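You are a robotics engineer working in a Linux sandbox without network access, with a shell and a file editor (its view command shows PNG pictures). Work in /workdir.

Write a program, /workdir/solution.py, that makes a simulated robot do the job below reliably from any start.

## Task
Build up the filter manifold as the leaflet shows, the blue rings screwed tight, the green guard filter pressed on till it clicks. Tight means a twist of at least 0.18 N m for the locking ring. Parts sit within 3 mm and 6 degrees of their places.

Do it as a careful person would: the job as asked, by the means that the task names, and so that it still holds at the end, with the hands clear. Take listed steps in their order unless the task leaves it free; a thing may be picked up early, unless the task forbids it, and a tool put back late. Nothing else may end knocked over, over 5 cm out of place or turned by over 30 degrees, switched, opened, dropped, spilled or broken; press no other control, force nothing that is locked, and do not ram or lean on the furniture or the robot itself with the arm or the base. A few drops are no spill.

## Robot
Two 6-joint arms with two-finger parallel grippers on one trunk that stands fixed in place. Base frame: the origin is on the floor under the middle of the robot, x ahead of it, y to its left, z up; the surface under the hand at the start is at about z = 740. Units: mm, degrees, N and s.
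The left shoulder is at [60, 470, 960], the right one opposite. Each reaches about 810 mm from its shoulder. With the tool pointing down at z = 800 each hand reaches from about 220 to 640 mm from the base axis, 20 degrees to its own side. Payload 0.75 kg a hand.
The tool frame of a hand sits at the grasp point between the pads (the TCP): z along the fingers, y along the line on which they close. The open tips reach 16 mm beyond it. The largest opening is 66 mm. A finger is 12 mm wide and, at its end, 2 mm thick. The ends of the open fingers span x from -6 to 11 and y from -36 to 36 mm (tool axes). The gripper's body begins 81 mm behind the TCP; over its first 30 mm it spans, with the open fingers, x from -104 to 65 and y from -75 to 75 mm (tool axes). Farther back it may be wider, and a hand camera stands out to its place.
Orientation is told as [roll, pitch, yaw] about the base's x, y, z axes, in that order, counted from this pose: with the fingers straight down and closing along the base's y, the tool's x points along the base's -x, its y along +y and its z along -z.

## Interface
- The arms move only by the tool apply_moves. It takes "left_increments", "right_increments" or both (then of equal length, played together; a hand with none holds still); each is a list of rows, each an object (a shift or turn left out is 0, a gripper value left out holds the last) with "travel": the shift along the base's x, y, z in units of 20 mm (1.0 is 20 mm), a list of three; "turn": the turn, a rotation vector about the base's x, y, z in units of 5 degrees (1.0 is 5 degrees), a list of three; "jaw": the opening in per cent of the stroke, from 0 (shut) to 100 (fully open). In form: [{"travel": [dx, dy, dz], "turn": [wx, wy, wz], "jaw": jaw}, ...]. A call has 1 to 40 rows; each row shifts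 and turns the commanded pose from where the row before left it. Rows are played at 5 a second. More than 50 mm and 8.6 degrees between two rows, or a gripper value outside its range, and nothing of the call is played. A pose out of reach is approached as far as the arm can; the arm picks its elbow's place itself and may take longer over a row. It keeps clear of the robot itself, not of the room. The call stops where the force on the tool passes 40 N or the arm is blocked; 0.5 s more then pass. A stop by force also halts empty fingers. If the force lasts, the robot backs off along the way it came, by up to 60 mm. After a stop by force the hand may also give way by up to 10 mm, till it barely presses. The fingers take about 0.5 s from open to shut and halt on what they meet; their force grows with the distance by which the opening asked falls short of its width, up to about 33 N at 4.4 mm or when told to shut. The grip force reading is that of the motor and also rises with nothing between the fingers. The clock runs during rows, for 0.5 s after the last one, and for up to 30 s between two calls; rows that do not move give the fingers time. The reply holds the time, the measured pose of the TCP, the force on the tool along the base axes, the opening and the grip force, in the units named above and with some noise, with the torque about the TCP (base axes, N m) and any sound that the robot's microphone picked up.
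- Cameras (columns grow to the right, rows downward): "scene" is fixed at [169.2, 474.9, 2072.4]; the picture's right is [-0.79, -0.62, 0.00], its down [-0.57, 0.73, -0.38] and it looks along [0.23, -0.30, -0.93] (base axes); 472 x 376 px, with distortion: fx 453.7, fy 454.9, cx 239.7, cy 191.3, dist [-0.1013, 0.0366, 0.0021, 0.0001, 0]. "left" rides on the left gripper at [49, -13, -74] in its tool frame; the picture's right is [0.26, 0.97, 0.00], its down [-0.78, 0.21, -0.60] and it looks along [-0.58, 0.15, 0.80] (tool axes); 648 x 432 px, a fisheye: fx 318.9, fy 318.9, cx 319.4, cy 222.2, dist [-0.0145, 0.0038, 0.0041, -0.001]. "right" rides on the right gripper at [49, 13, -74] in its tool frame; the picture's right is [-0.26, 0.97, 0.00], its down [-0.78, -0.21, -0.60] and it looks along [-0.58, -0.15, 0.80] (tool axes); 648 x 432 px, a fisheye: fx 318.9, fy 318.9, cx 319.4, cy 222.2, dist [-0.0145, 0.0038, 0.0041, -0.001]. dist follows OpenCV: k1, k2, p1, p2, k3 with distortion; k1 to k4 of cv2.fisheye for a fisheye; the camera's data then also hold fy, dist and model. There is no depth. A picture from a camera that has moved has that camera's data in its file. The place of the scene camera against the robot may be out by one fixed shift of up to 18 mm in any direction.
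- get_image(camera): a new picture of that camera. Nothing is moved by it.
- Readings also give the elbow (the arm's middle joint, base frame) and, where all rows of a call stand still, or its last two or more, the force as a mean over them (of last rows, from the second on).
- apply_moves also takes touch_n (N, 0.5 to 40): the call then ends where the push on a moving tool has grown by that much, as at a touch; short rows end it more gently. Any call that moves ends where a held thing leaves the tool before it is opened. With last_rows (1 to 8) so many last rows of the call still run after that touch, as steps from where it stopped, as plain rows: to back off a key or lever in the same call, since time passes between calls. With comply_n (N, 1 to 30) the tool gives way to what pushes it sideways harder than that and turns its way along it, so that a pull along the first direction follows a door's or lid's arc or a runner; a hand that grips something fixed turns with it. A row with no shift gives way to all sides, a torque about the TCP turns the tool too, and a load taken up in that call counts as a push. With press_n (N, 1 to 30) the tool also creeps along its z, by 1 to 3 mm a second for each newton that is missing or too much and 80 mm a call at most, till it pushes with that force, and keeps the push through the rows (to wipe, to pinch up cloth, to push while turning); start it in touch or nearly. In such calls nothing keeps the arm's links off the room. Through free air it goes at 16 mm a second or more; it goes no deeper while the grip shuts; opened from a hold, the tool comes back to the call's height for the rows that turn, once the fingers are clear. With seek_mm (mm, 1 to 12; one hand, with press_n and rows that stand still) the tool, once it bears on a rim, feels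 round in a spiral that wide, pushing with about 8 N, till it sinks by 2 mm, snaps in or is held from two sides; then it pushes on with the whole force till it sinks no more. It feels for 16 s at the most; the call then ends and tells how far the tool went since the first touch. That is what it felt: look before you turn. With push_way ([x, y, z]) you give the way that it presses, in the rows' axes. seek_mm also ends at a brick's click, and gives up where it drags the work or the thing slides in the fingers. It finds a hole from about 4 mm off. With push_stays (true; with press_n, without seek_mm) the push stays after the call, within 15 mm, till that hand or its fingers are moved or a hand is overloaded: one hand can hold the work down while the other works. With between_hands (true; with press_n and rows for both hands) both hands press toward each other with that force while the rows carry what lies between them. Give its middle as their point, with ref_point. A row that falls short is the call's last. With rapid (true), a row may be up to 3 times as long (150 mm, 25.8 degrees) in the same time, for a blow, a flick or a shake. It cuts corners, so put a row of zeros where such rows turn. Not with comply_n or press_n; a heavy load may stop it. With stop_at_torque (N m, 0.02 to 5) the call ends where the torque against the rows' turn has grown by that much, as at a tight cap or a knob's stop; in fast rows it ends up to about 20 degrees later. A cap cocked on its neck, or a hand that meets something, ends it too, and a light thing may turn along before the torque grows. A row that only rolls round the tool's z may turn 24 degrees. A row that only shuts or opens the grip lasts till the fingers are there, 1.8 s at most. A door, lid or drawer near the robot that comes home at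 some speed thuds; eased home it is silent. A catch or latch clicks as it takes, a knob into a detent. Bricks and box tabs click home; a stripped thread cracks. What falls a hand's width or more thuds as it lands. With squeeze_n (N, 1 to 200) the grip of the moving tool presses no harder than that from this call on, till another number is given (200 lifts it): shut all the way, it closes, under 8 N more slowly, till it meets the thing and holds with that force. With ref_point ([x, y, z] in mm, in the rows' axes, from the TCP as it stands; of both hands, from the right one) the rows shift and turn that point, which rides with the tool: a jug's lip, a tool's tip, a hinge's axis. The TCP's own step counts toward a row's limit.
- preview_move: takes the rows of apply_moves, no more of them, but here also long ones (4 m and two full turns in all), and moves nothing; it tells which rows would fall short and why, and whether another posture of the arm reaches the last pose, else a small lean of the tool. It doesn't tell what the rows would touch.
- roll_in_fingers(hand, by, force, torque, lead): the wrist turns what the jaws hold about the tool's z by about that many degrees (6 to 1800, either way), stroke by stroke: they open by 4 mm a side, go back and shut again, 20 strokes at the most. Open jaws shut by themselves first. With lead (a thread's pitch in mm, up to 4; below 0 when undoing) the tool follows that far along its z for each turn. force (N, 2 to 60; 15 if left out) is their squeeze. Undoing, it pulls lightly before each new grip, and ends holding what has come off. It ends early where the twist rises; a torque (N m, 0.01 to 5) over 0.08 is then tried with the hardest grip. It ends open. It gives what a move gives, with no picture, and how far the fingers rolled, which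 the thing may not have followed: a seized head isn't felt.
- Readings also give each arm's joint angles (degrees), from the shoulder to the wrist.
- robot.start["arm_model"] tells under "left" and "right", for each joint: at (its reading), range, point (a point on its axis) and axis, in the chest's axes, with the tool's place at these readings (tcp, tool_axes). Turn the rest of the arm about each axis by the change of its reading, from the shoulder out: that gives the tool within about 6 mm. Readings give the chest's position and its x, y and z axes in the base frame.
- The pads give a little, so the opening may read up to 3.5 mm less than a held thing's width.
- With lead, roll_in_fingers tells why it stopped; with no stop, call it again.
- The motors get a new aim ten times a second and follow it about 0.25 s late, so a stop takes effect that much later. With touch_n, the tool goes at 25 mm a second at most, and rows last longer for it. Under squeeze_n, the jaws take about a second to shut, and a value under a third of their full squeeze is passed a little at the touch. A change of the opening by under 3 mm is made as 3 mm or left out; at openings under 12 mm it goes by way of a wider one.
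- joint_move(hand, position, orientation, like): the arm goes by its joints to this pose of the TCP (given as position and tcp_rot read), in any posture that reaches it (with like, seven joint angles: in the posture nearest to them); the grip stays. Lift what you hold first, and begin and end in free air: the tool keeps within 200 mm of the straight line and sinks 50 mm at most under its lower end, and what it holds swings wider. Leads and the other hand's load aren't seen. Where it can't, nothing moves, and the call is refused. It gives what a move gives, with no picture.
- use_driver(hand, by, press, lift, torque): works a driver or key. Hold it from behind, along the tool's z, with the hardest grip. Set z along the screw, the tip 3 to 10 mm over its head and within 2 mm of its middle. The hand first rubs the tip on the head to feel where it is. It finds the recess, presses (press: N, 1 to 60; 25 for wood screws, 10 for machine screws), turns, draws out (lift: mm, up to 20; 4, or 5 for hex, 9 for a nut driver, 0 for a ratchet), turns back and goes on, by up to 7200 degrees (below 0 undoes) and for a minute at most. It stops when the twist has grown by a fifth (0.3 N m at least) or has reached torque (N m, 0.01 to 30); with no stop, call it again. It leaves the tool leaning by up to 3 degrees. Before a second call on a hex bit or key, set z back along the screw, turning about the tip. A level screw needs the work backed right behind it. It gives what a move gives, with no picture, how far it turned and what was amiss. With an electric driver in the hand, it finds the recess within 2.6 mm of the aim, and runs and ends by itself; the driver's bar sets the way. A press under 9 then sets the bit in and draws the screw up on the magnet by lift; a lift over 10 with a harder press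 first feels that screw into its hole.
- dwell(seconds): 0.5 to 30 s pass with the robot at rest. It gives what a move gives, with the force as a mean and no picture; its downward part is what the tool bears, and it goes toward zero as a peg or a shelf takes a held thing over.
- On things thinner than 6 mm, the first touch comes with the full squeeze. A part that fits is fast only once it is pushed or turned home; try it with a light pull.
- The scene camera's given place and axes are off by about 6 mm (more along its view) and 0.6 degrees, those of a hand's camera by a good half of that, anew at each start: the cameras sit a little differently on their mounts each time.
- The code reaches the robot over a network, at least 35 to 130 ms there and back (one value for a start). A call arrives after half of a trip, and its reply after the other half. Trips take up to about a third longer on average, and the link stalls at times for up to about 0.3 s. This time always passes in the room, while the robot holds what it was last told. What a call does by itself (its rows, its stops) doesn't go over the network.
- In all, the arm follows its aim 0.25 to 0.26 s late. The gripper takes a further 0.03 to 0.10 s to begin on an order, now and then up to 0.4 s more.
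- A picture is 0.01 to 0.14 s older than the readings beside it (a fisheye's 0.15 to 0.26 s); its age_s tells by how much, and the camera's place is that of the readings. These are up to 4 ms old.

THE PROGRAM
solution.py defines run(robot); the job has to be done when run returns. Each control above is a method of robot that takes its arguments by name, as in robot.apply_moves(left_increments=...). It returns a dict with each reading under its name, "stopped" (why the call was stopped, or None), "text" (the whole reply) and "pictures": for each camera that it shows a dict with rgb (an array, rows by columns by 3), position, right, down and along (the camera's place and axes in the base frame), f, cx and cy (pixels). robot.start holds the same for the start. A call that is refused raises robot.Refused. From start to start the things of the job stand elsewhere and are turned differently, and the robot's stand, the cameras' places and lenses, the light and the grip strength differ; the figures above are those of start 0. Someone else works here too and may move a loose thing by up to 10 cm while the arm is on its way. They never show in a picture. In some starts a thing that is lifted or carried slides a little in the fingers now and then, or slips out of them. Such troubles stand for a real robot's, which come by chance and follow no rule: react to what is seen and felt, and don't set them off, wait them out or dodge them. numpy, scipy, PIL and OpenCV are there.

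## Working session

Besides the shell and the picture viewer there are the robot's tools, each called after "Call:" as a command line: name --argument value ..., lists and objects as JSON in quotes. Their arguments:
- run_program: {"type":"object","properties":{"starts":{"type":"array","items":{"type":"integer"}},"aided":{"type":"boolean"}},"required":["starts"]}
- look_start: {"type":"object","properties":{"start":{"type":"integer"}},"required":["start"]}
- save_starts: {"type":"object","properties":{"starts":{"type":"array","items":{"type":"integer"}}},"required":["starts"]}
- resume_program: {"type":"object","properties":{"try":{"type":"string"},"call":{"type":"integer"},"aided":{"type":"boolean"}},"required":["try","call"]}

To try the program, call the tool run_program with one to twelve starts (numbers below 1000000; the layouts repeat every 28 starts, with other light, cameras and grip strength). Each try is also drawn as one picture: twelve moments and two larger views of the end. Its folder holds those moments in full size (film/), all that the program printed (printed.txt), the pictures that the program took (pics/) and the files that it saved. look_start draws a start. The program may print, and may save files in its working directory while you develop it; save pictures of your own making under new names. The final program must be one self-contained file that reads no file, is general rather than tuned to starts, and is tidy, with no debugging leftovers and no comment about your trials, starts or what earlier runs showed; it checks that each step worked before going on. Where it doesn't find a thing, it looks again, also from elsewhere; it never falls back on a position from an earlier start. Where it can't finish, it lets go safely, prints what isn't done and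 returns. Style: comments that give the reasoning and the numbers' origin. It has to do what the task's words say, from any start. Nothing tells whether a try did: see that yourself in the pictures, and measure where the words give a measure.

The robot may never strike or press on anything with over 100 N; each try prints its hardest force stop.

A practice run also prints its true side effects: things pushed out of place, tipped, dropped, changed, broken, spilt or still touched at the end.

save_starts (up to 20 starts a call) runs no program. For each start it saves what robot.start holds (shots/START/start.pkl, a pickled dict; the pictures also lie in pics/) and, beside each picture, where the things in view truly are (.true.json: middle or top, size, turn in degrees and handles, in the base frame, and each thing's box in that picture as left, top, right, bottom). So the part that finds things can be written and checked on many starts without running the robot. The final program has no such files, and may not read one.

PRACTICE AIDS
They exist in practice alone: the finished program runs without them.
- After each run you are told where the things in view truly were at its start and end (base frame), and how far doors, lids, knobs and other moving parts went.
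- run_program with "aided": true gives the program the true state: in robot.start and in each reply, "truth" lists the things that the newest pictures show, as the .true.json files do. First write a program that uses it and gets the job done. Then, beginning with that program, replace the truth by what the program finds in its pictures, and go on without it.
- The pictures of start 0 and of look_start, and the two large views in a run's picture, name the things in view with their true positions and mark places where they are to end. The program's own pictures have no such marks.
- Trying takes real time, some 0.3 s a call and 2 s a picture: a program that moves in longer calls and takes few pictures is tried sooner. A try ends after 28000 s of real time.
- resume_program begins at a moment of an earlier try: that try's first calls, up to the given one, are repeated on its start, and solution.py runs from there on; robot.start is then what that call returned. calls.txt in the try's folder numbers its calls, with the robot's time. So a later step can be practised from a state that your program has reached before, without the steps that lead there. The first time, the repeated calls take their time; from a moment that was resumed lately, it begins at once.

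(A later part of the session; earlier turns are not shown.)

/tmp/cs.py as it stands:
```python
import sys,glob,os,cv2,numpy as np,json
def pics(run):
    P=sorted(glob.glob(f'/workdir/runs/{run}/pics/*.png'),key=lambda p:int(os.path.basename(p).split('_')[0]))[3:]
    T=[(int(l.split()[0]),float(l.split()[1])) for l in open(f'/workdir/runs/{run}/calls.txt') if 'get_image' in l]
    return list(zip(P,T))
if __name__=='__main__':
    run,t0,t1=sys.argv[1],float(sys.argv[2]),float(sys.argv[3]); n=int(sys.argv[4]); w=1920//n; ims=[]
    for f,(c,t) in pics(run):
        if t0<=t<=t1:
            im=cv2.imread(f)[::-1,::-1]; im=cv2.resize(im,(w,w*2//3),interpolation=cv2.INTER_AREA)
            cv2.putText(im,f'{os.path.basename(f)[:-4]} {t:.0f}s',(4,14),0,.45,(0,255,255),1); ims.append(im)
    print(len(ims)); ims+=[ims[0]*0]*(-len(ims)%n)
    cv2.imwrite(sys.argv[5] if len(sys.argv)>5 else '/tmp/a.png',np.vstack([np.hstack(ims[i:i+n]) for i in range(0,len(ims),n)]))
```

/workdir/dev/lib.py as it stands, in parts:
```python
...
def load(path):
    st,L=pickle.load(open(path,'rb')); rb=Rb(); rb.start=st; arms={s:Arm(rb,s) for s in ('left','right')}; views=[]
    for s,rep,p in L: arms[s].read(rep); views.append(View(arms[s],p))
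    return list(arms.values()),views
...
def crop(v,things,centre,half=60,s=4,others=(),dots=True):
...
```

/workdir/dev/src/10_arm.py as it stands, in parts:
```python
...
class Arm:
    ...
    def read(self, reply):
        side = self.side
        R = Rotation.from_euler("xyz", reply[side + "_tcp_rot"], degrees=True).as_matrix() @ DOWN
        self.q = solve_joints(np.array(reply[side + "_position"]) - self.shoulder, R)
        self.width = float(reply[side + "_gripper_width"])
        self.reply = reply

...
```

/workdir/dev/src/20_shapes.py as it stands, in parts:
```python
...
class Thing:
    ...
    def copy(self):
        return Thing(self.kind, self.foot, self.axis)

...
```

View /tmp/a.png

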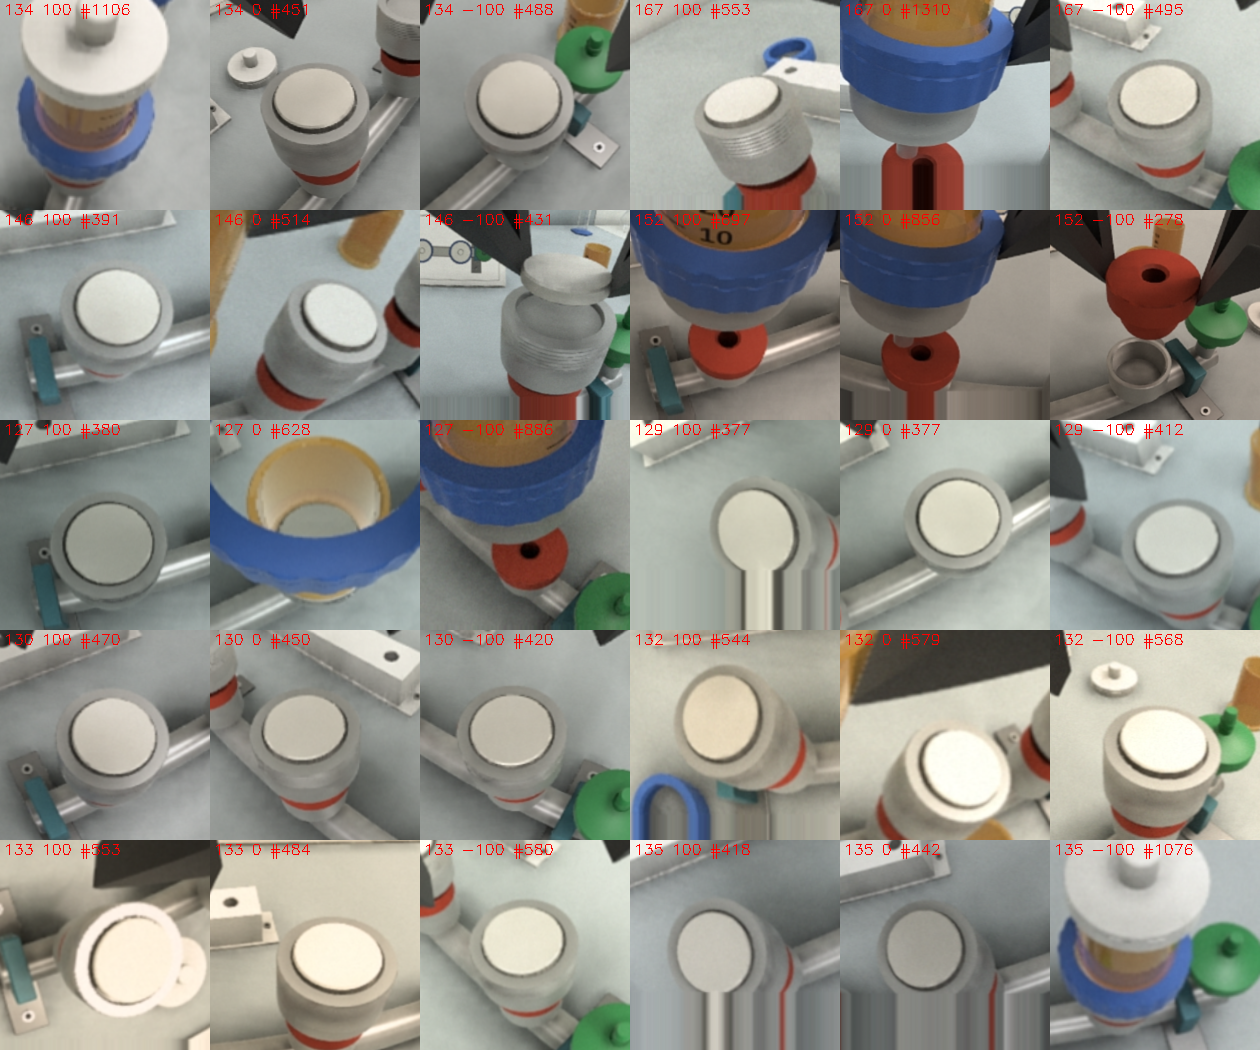

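View /tmp/b.png

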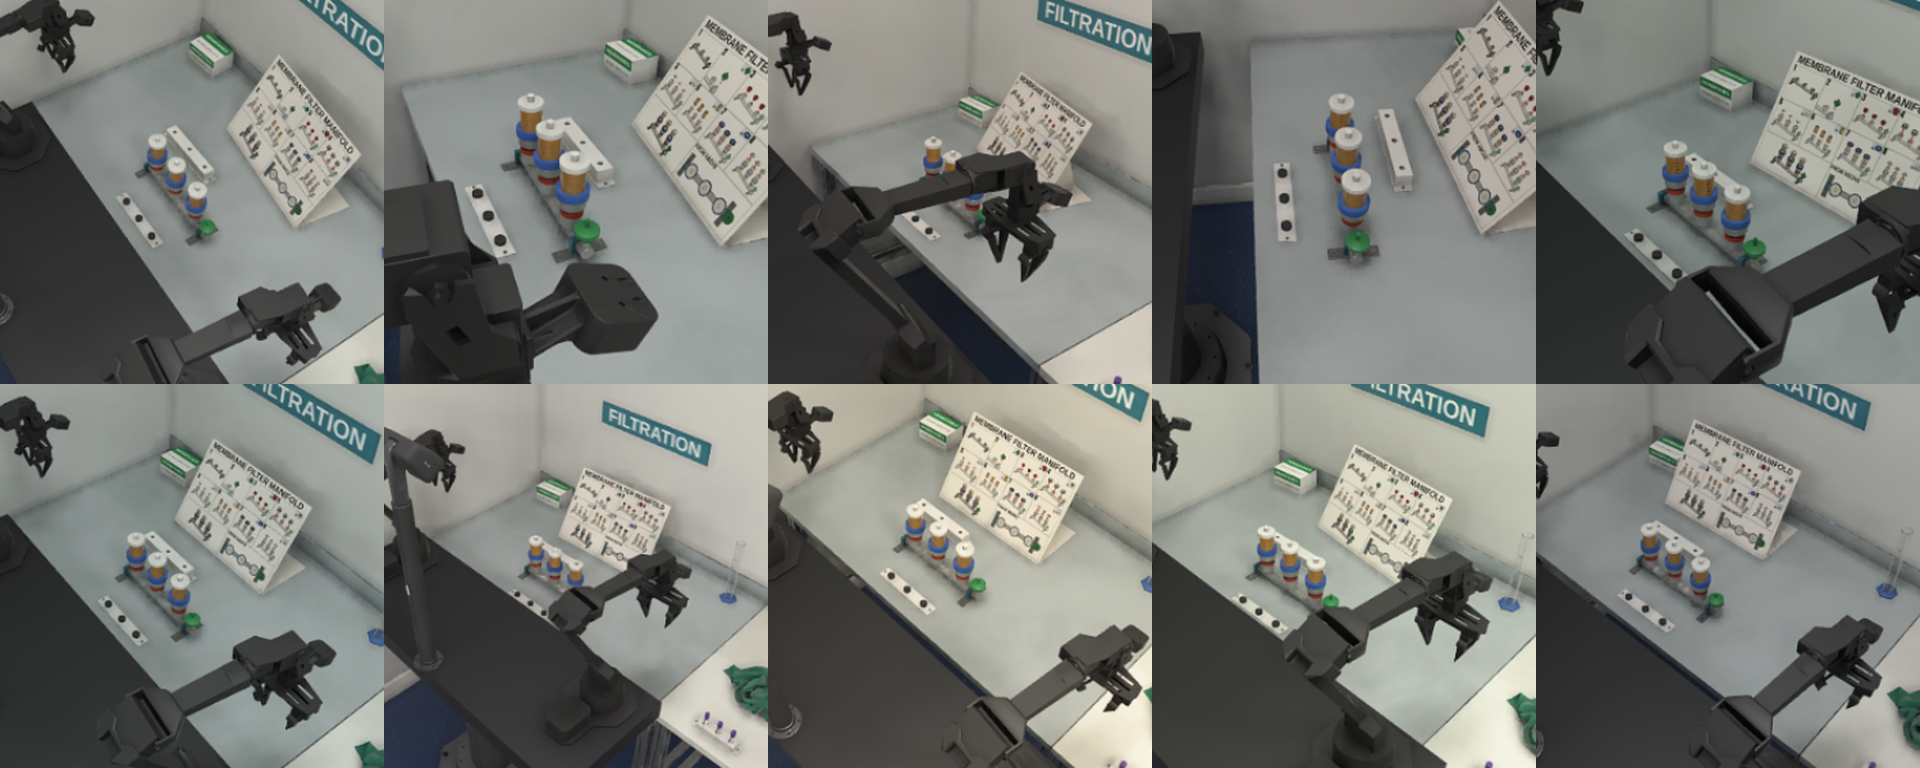

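```bash
cd /workdir/runs; cat > /tmp/fr2.py <<'EOF'
import sys; sys.path.insert(0,'/tmp')
from cs import *
ports={134:(389,95),167:(539,45),146:(539,95),152:(489,95),127:(389,95),135:(439,145)}
rows=[]
for s,dy in [(134,100),(167,0),(146,-100),(152,100),(152,0),(152,-100),(127,0),(127,-100),(135,-100)]:
    x,y=ports[s]; X=np.array([x,y+dy,850.]); got=[]
    for f,(c,t) in pics(f'055_start{s}'):
        if t<300 or t>1100: continue
        j=json.load(open(f[:-4]+'.json')); d=X-j['position']; r=np.linalg.norm(d)
        v=np.array([j['right'],j['down'],j['along']])@d; th=np.arccos(v[2]/r)
        u=np.array([j['cx'],j['cy']])+j['f']*th*v[:2]/np.linalg.norm(v[:2])
        if r>260 or -d[2]/r<.4 or not(30<u[0]<620 and 20<u[1]<420): continue
        im=cv2.imread(f); h=int(319*48/r); crop=cv2.resize(cv2.getRectSubPix(im,(2*h,2*h),tuple(map(float,u))),(170,170))[::-1,::-1].copy()
        H=cv2.cvtColor(crop[35:135,35:135],cv2.COLOR_BGR2HSV)
        if ((H[...,1]>110)&(H[...,0]>9)&(H[...,0]<130)&(H[...,2]>70)).mean()<.03 and (H[...,2]<60).mean()<.3:
            cv2.putText(crop,f'{s} {dy} #{os.path.basename(f).split("_")[0]}',(3,14),0,.45,(0,0,255),1); got.append(crop)
    got=got[-3:]; rows.append(np.hstack([np.zeros((170,170,3),np.uint8)]*(3-len(got))+got))
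cv2.imwrite('/tmp/a.png',np.vstack([np.hstack(rows[i:i+3]) for i in range(0,9,3)]))
EOF
python3 /tmp/fr2.py; python3 /tmp/cs.py 055_start146 1880 1930 3 /tmp/b.png
```

```text
9
```

View /tmp/a.png

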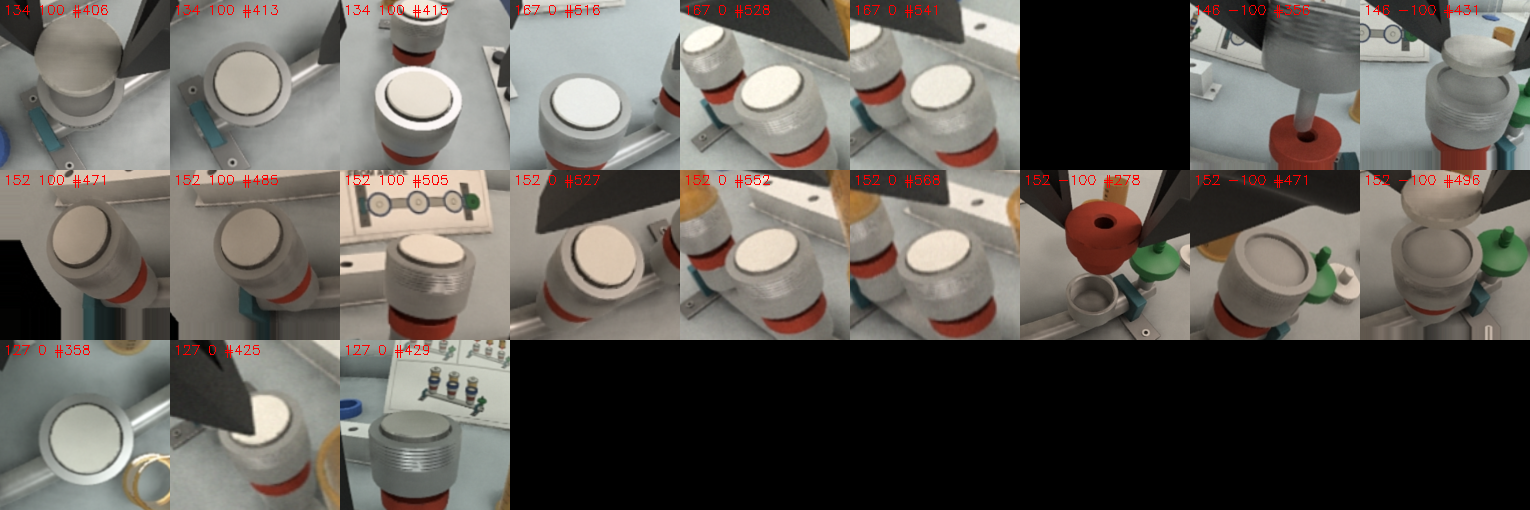

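View /tmp/b.png

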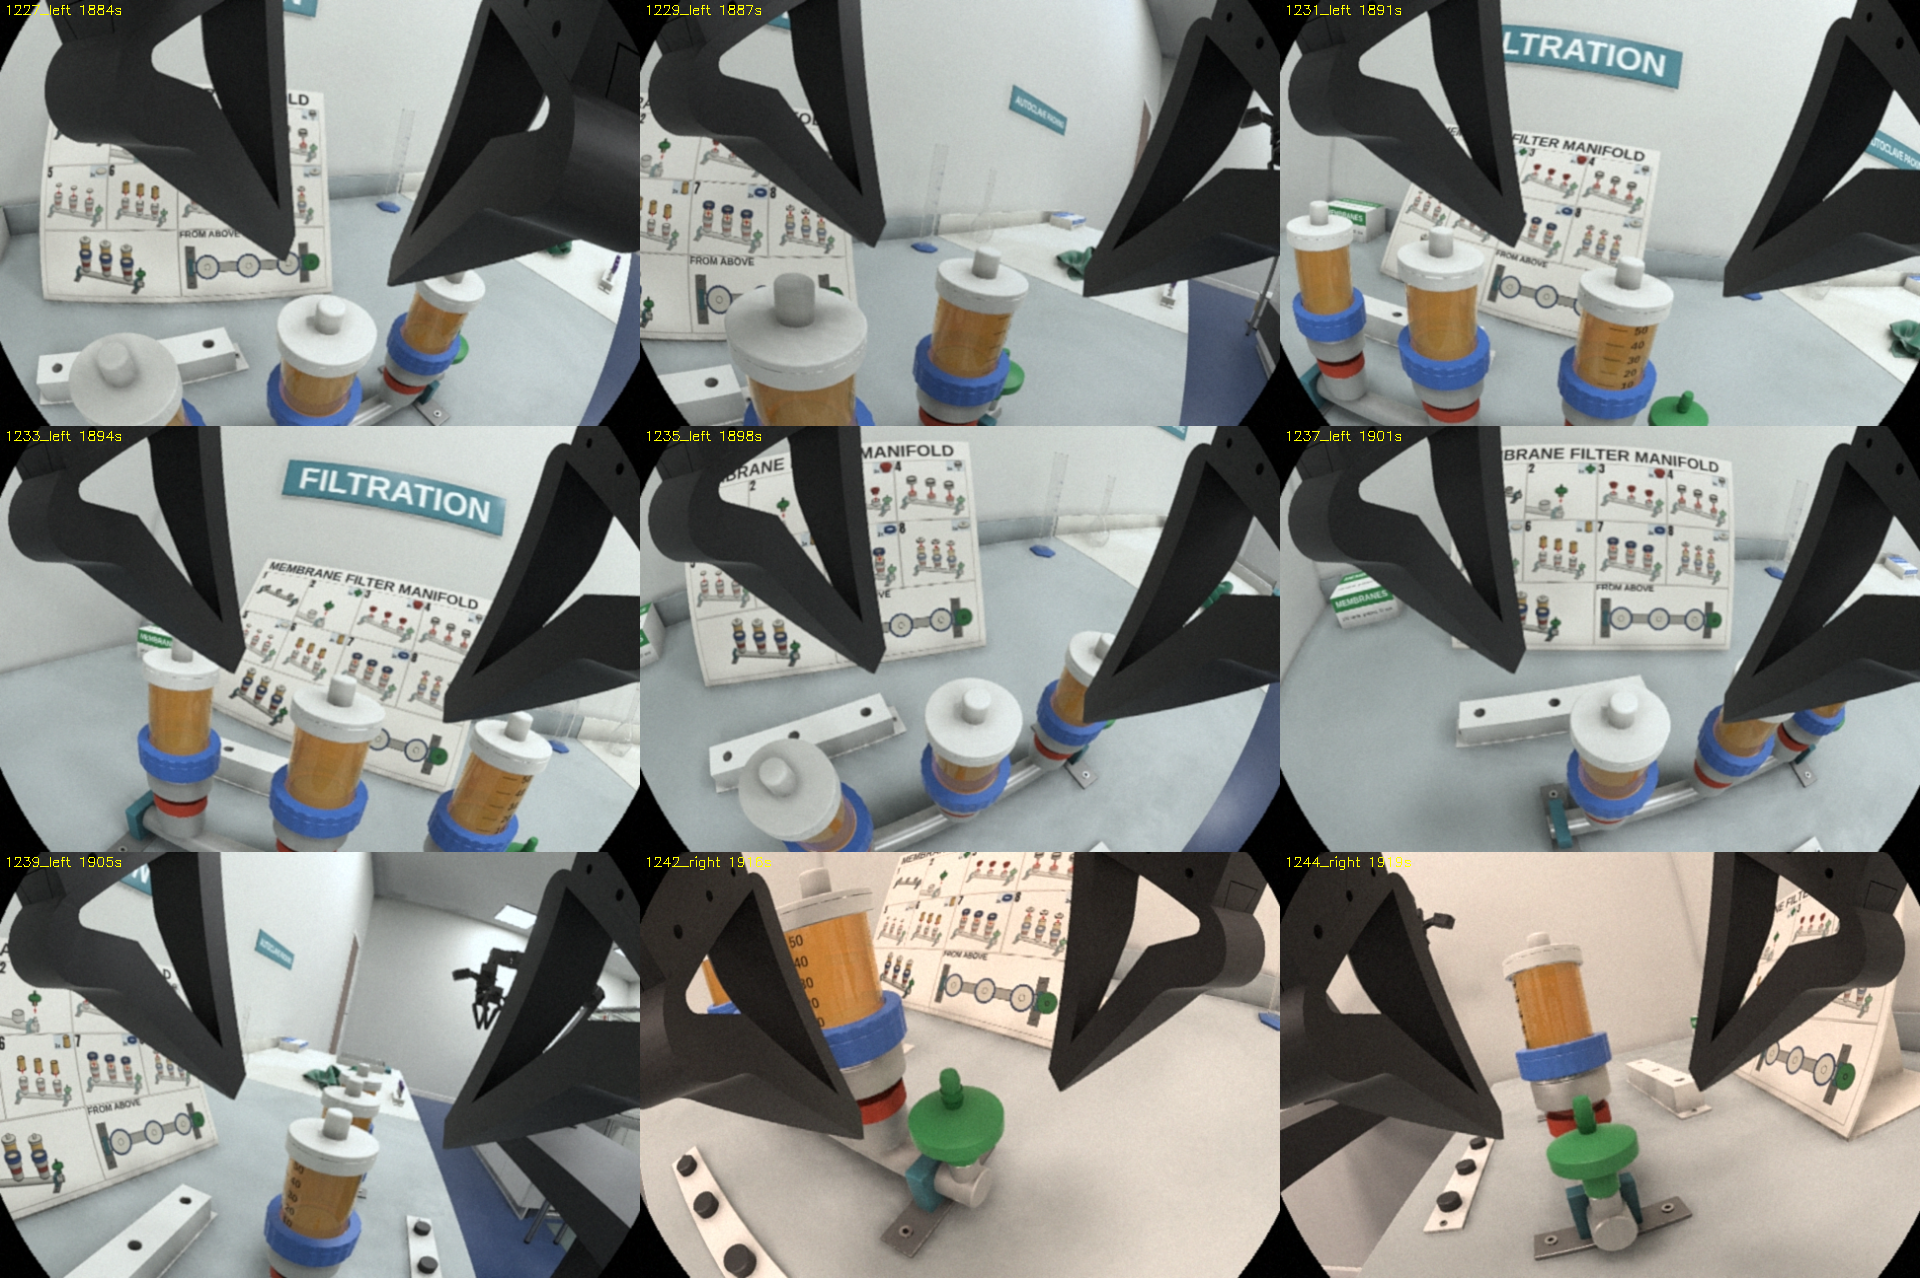

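```bash
cd /workdir/runs; sed -i 's/(H\[...,0\]>9)&(H\[...,0\]<130)/(((H[...,0]>9)\&(H[...,0]<25))|((H[...,0]>95)\&(H[...,0]<130)))/; s/for s,dy in \[.*\]:/for s,dy in [(146,-100),(152,-100),(127,-100),(135,-100)]:/; s/np.hstack(rows\[i:i+3\]) for i in range(0,9,3)/np.hstack(rows[i:i+2]) for i in (0,2)/' /tmp/fr2.py; python3 /tmp/fr2.py; python3 /tmp/cs.py 055_start134 95 330 7 /tmp/b.png; grep -il "hardest\|force stop" 055_start*/printed.txt
```

```text
25
```

View /tmp/a.png

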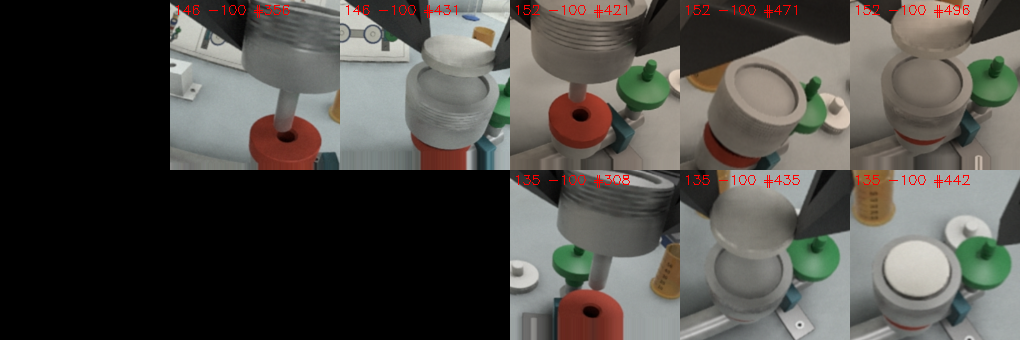

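View /tmp/b.png

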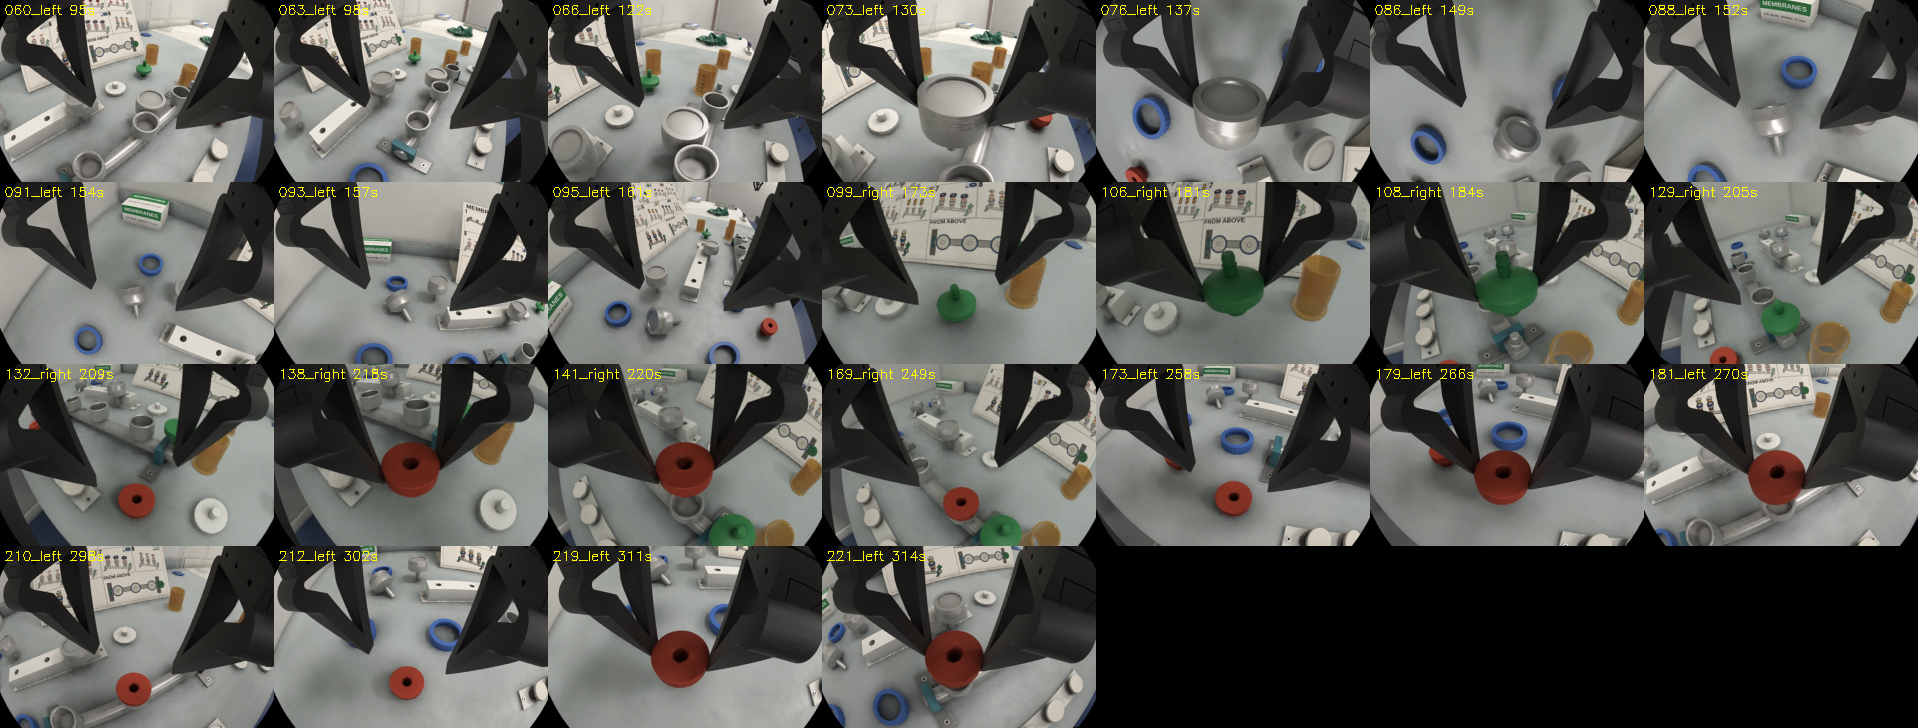

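```bash
cd /workdir/runs; cat > /tmp/v.py <<'EOF'
import sys; sys.path.insert(0,'/tmp')
from cs import *
def seq(s,a,b):
    out=[]
    for f,(c,t) in pics(f'055_start{s}'):
        n=int(os.path.basename(f).split('_')[0])
        if a<=n<=b:
            im=cv2.resize(cv2.imread(f)[::-1,::-1],(270,180),interpolation=cv2.INTER_AREA); cv2.putText(im,f'{s} #{n}',(4,14),0,.45,(0,255,255),1); out.append(im)
    return out
def sheet(ims,p,n=7):
    ims+=[ims[0]*0]*(-len(ims)%n); cv2.imwrite(p,np.vstack([np.hstack(ims[i:i+n]) for i in range(0,len(ims),n)]))
sheet(seq(146,431,442)+seq(152,496,505)+seq(127,385,415)+seq(134,420,492),'/tmp/a.png')
sheet(seq(130,60,130)+seq(132,255,400),'/tmp/b.png')
EOF
python3 /tmp/v.py
```

```text
(no output)
```

View /tmp/a.png

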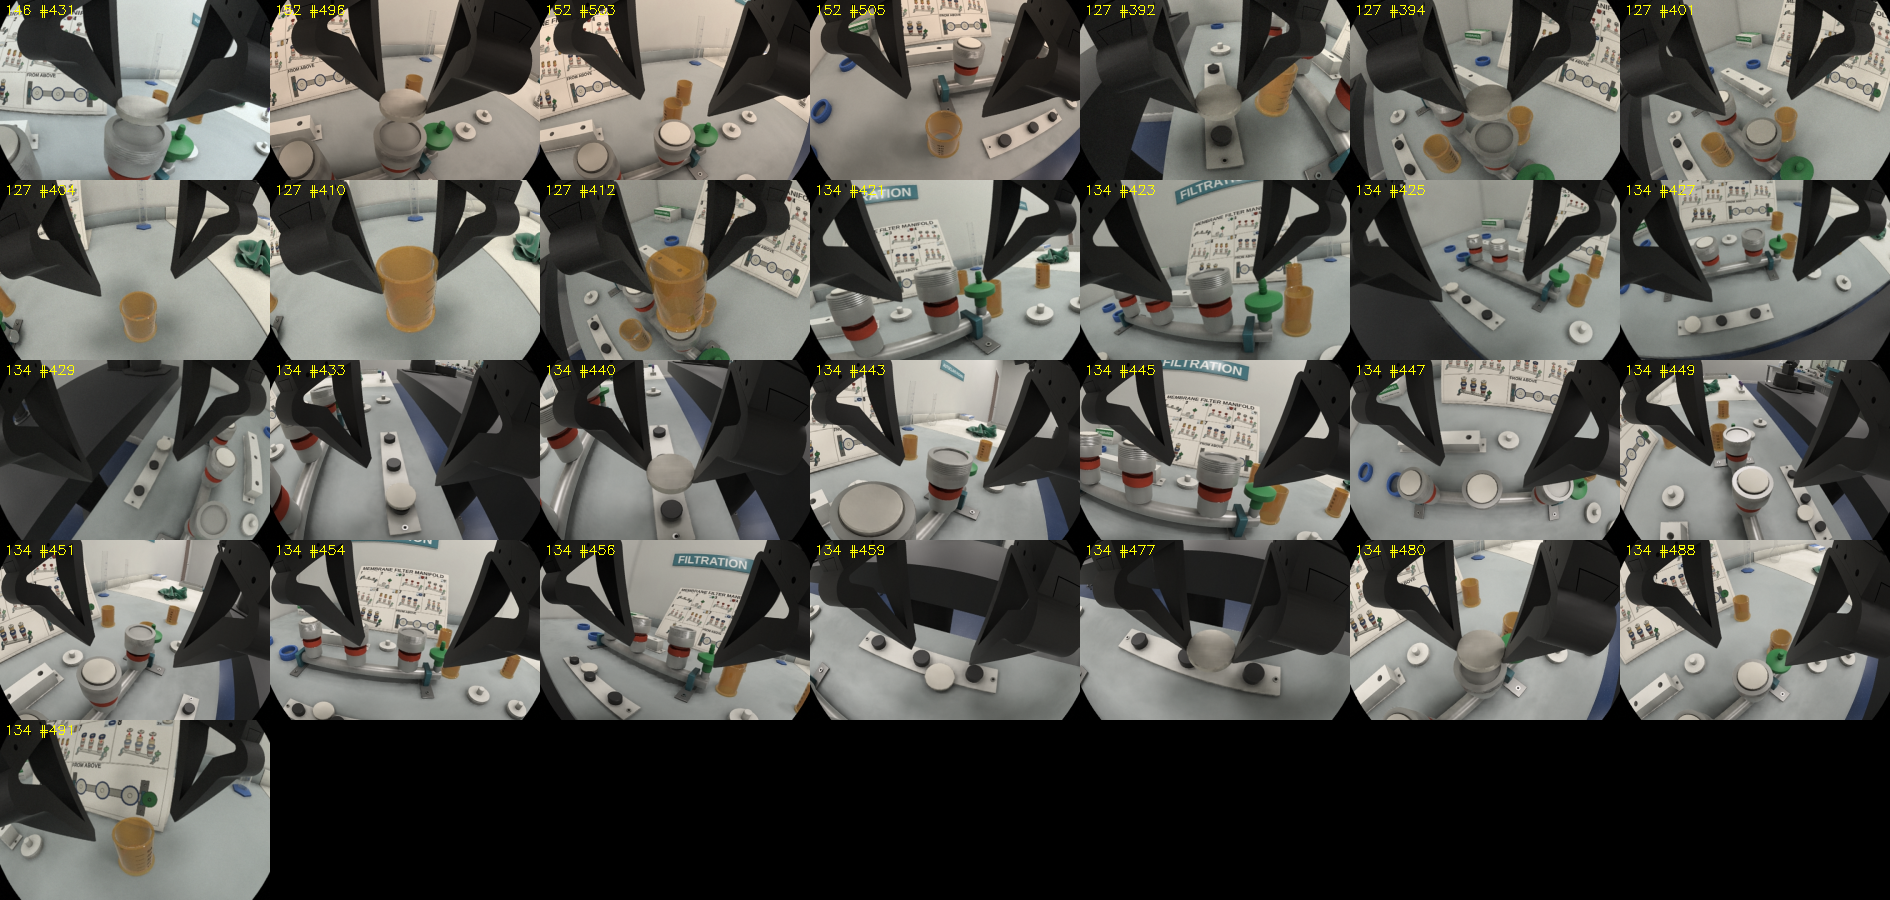

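View /tmp/b.png

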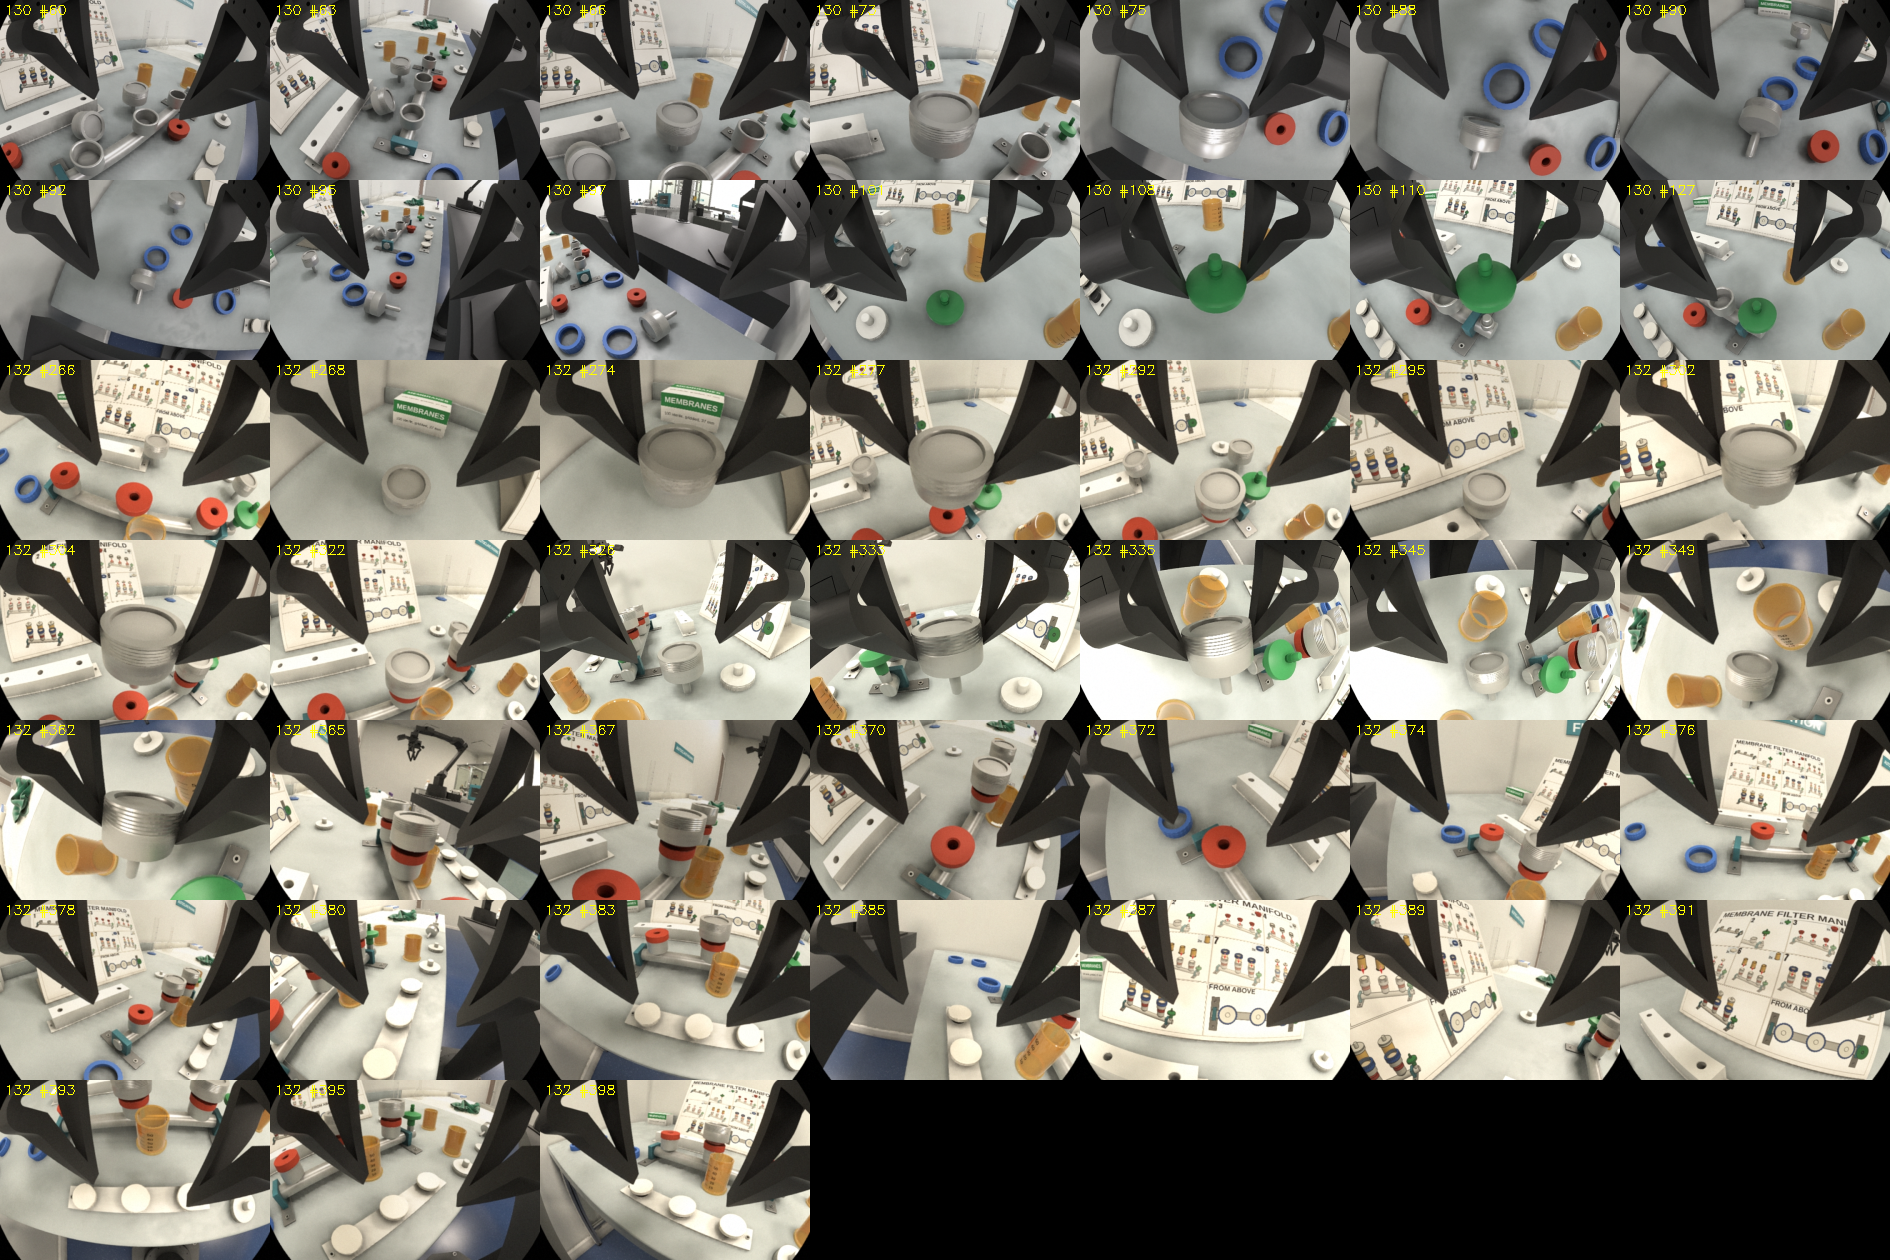

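```bash
cd /workdir/runs; sed -i '$d' /tmp/v.py; sed -i '$d' /tmp/v.py; echo "sheet([cv2.resize(i,None,fx=1.5,fy=1.5) for i in seq(146,431,462)[:4]],'/tmp/a.png',4)" >> /tmp/v.py; python3 /tmp/v.py; cd /workdir; cmp solution.py dev/final_v4.py && cmp solution.py runs/055_start135/solution.py && echo identical; sed -n 1,45p solution.py; grep -nE "open\(|pickle|imwrite|truth|#D|note\(|shot\(|start [0-9]|trial|earlier run" solution.py; python3 -m py_compile solution.py && echo ok
```

```text
identical
"""Builds up the filter manifold: guard filter, bungs, heads, frits, funnels, locking rings, lids.

The arms read their own place some millimetres and degrees wrong, and the parts have about one
millimetre of play. So the program first calibrates both arms from a look round with the hand
cameras, and finds the parts by fitting their outlines to the edges in those pictures. Each part
is then measured again before it is taken, in the fingers together with its seat, and after it
has been let go. What is done next is always chosen from what is known of the bench (`next_step`),
so a part that has been moved, has slipped or sits askew is just looked for and fitted anew.

Units are mm, radians and N; places are in the base frame unless another is named.
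"""
import collections
import contextlib
import functools
import itertools

import cv2
import numpy as np
from scipy.ndimage import map_coordinates
from scipy.optimize import least_squares
from scipy.spatial import ConvexHull
from scipy.spatial.transform import Rotation

DEG = np.pi / 180
UP = np.array([0.0, 0.0, 1.0])
TABLE = 740.0  # the bench top; the arms are calibrated against it, so it is 740 by definition


class Trouble(Exception):
    """A step did not work; the caller looks again and tries anew."""


class Unseen(Trouble):
    """No arm can get a view of a place."""


class Unplanned(Trouble):
    """No move was found for a part."""


# ----------------------------------------------------------------------------- geometry

def unit(v):
    return v / (np.linalg.norm(v, axis=-1, keepdims=True) + 1e-12)

ok
```

View /tmp/a.png

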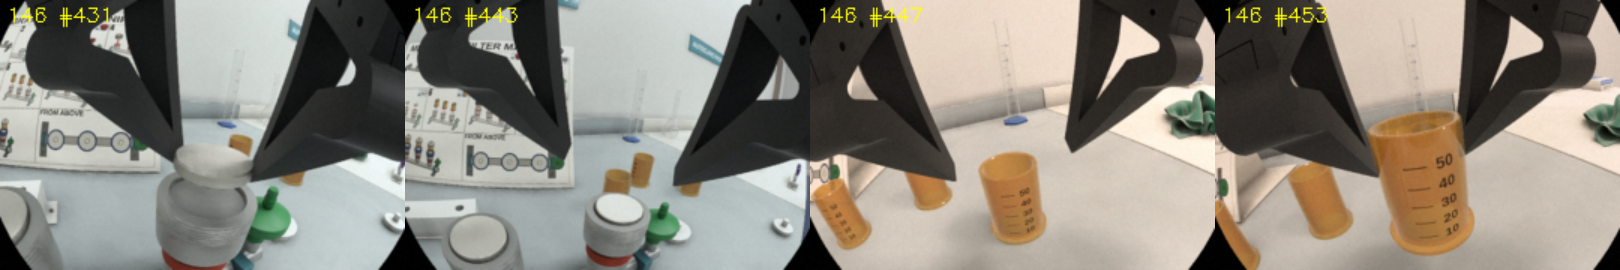

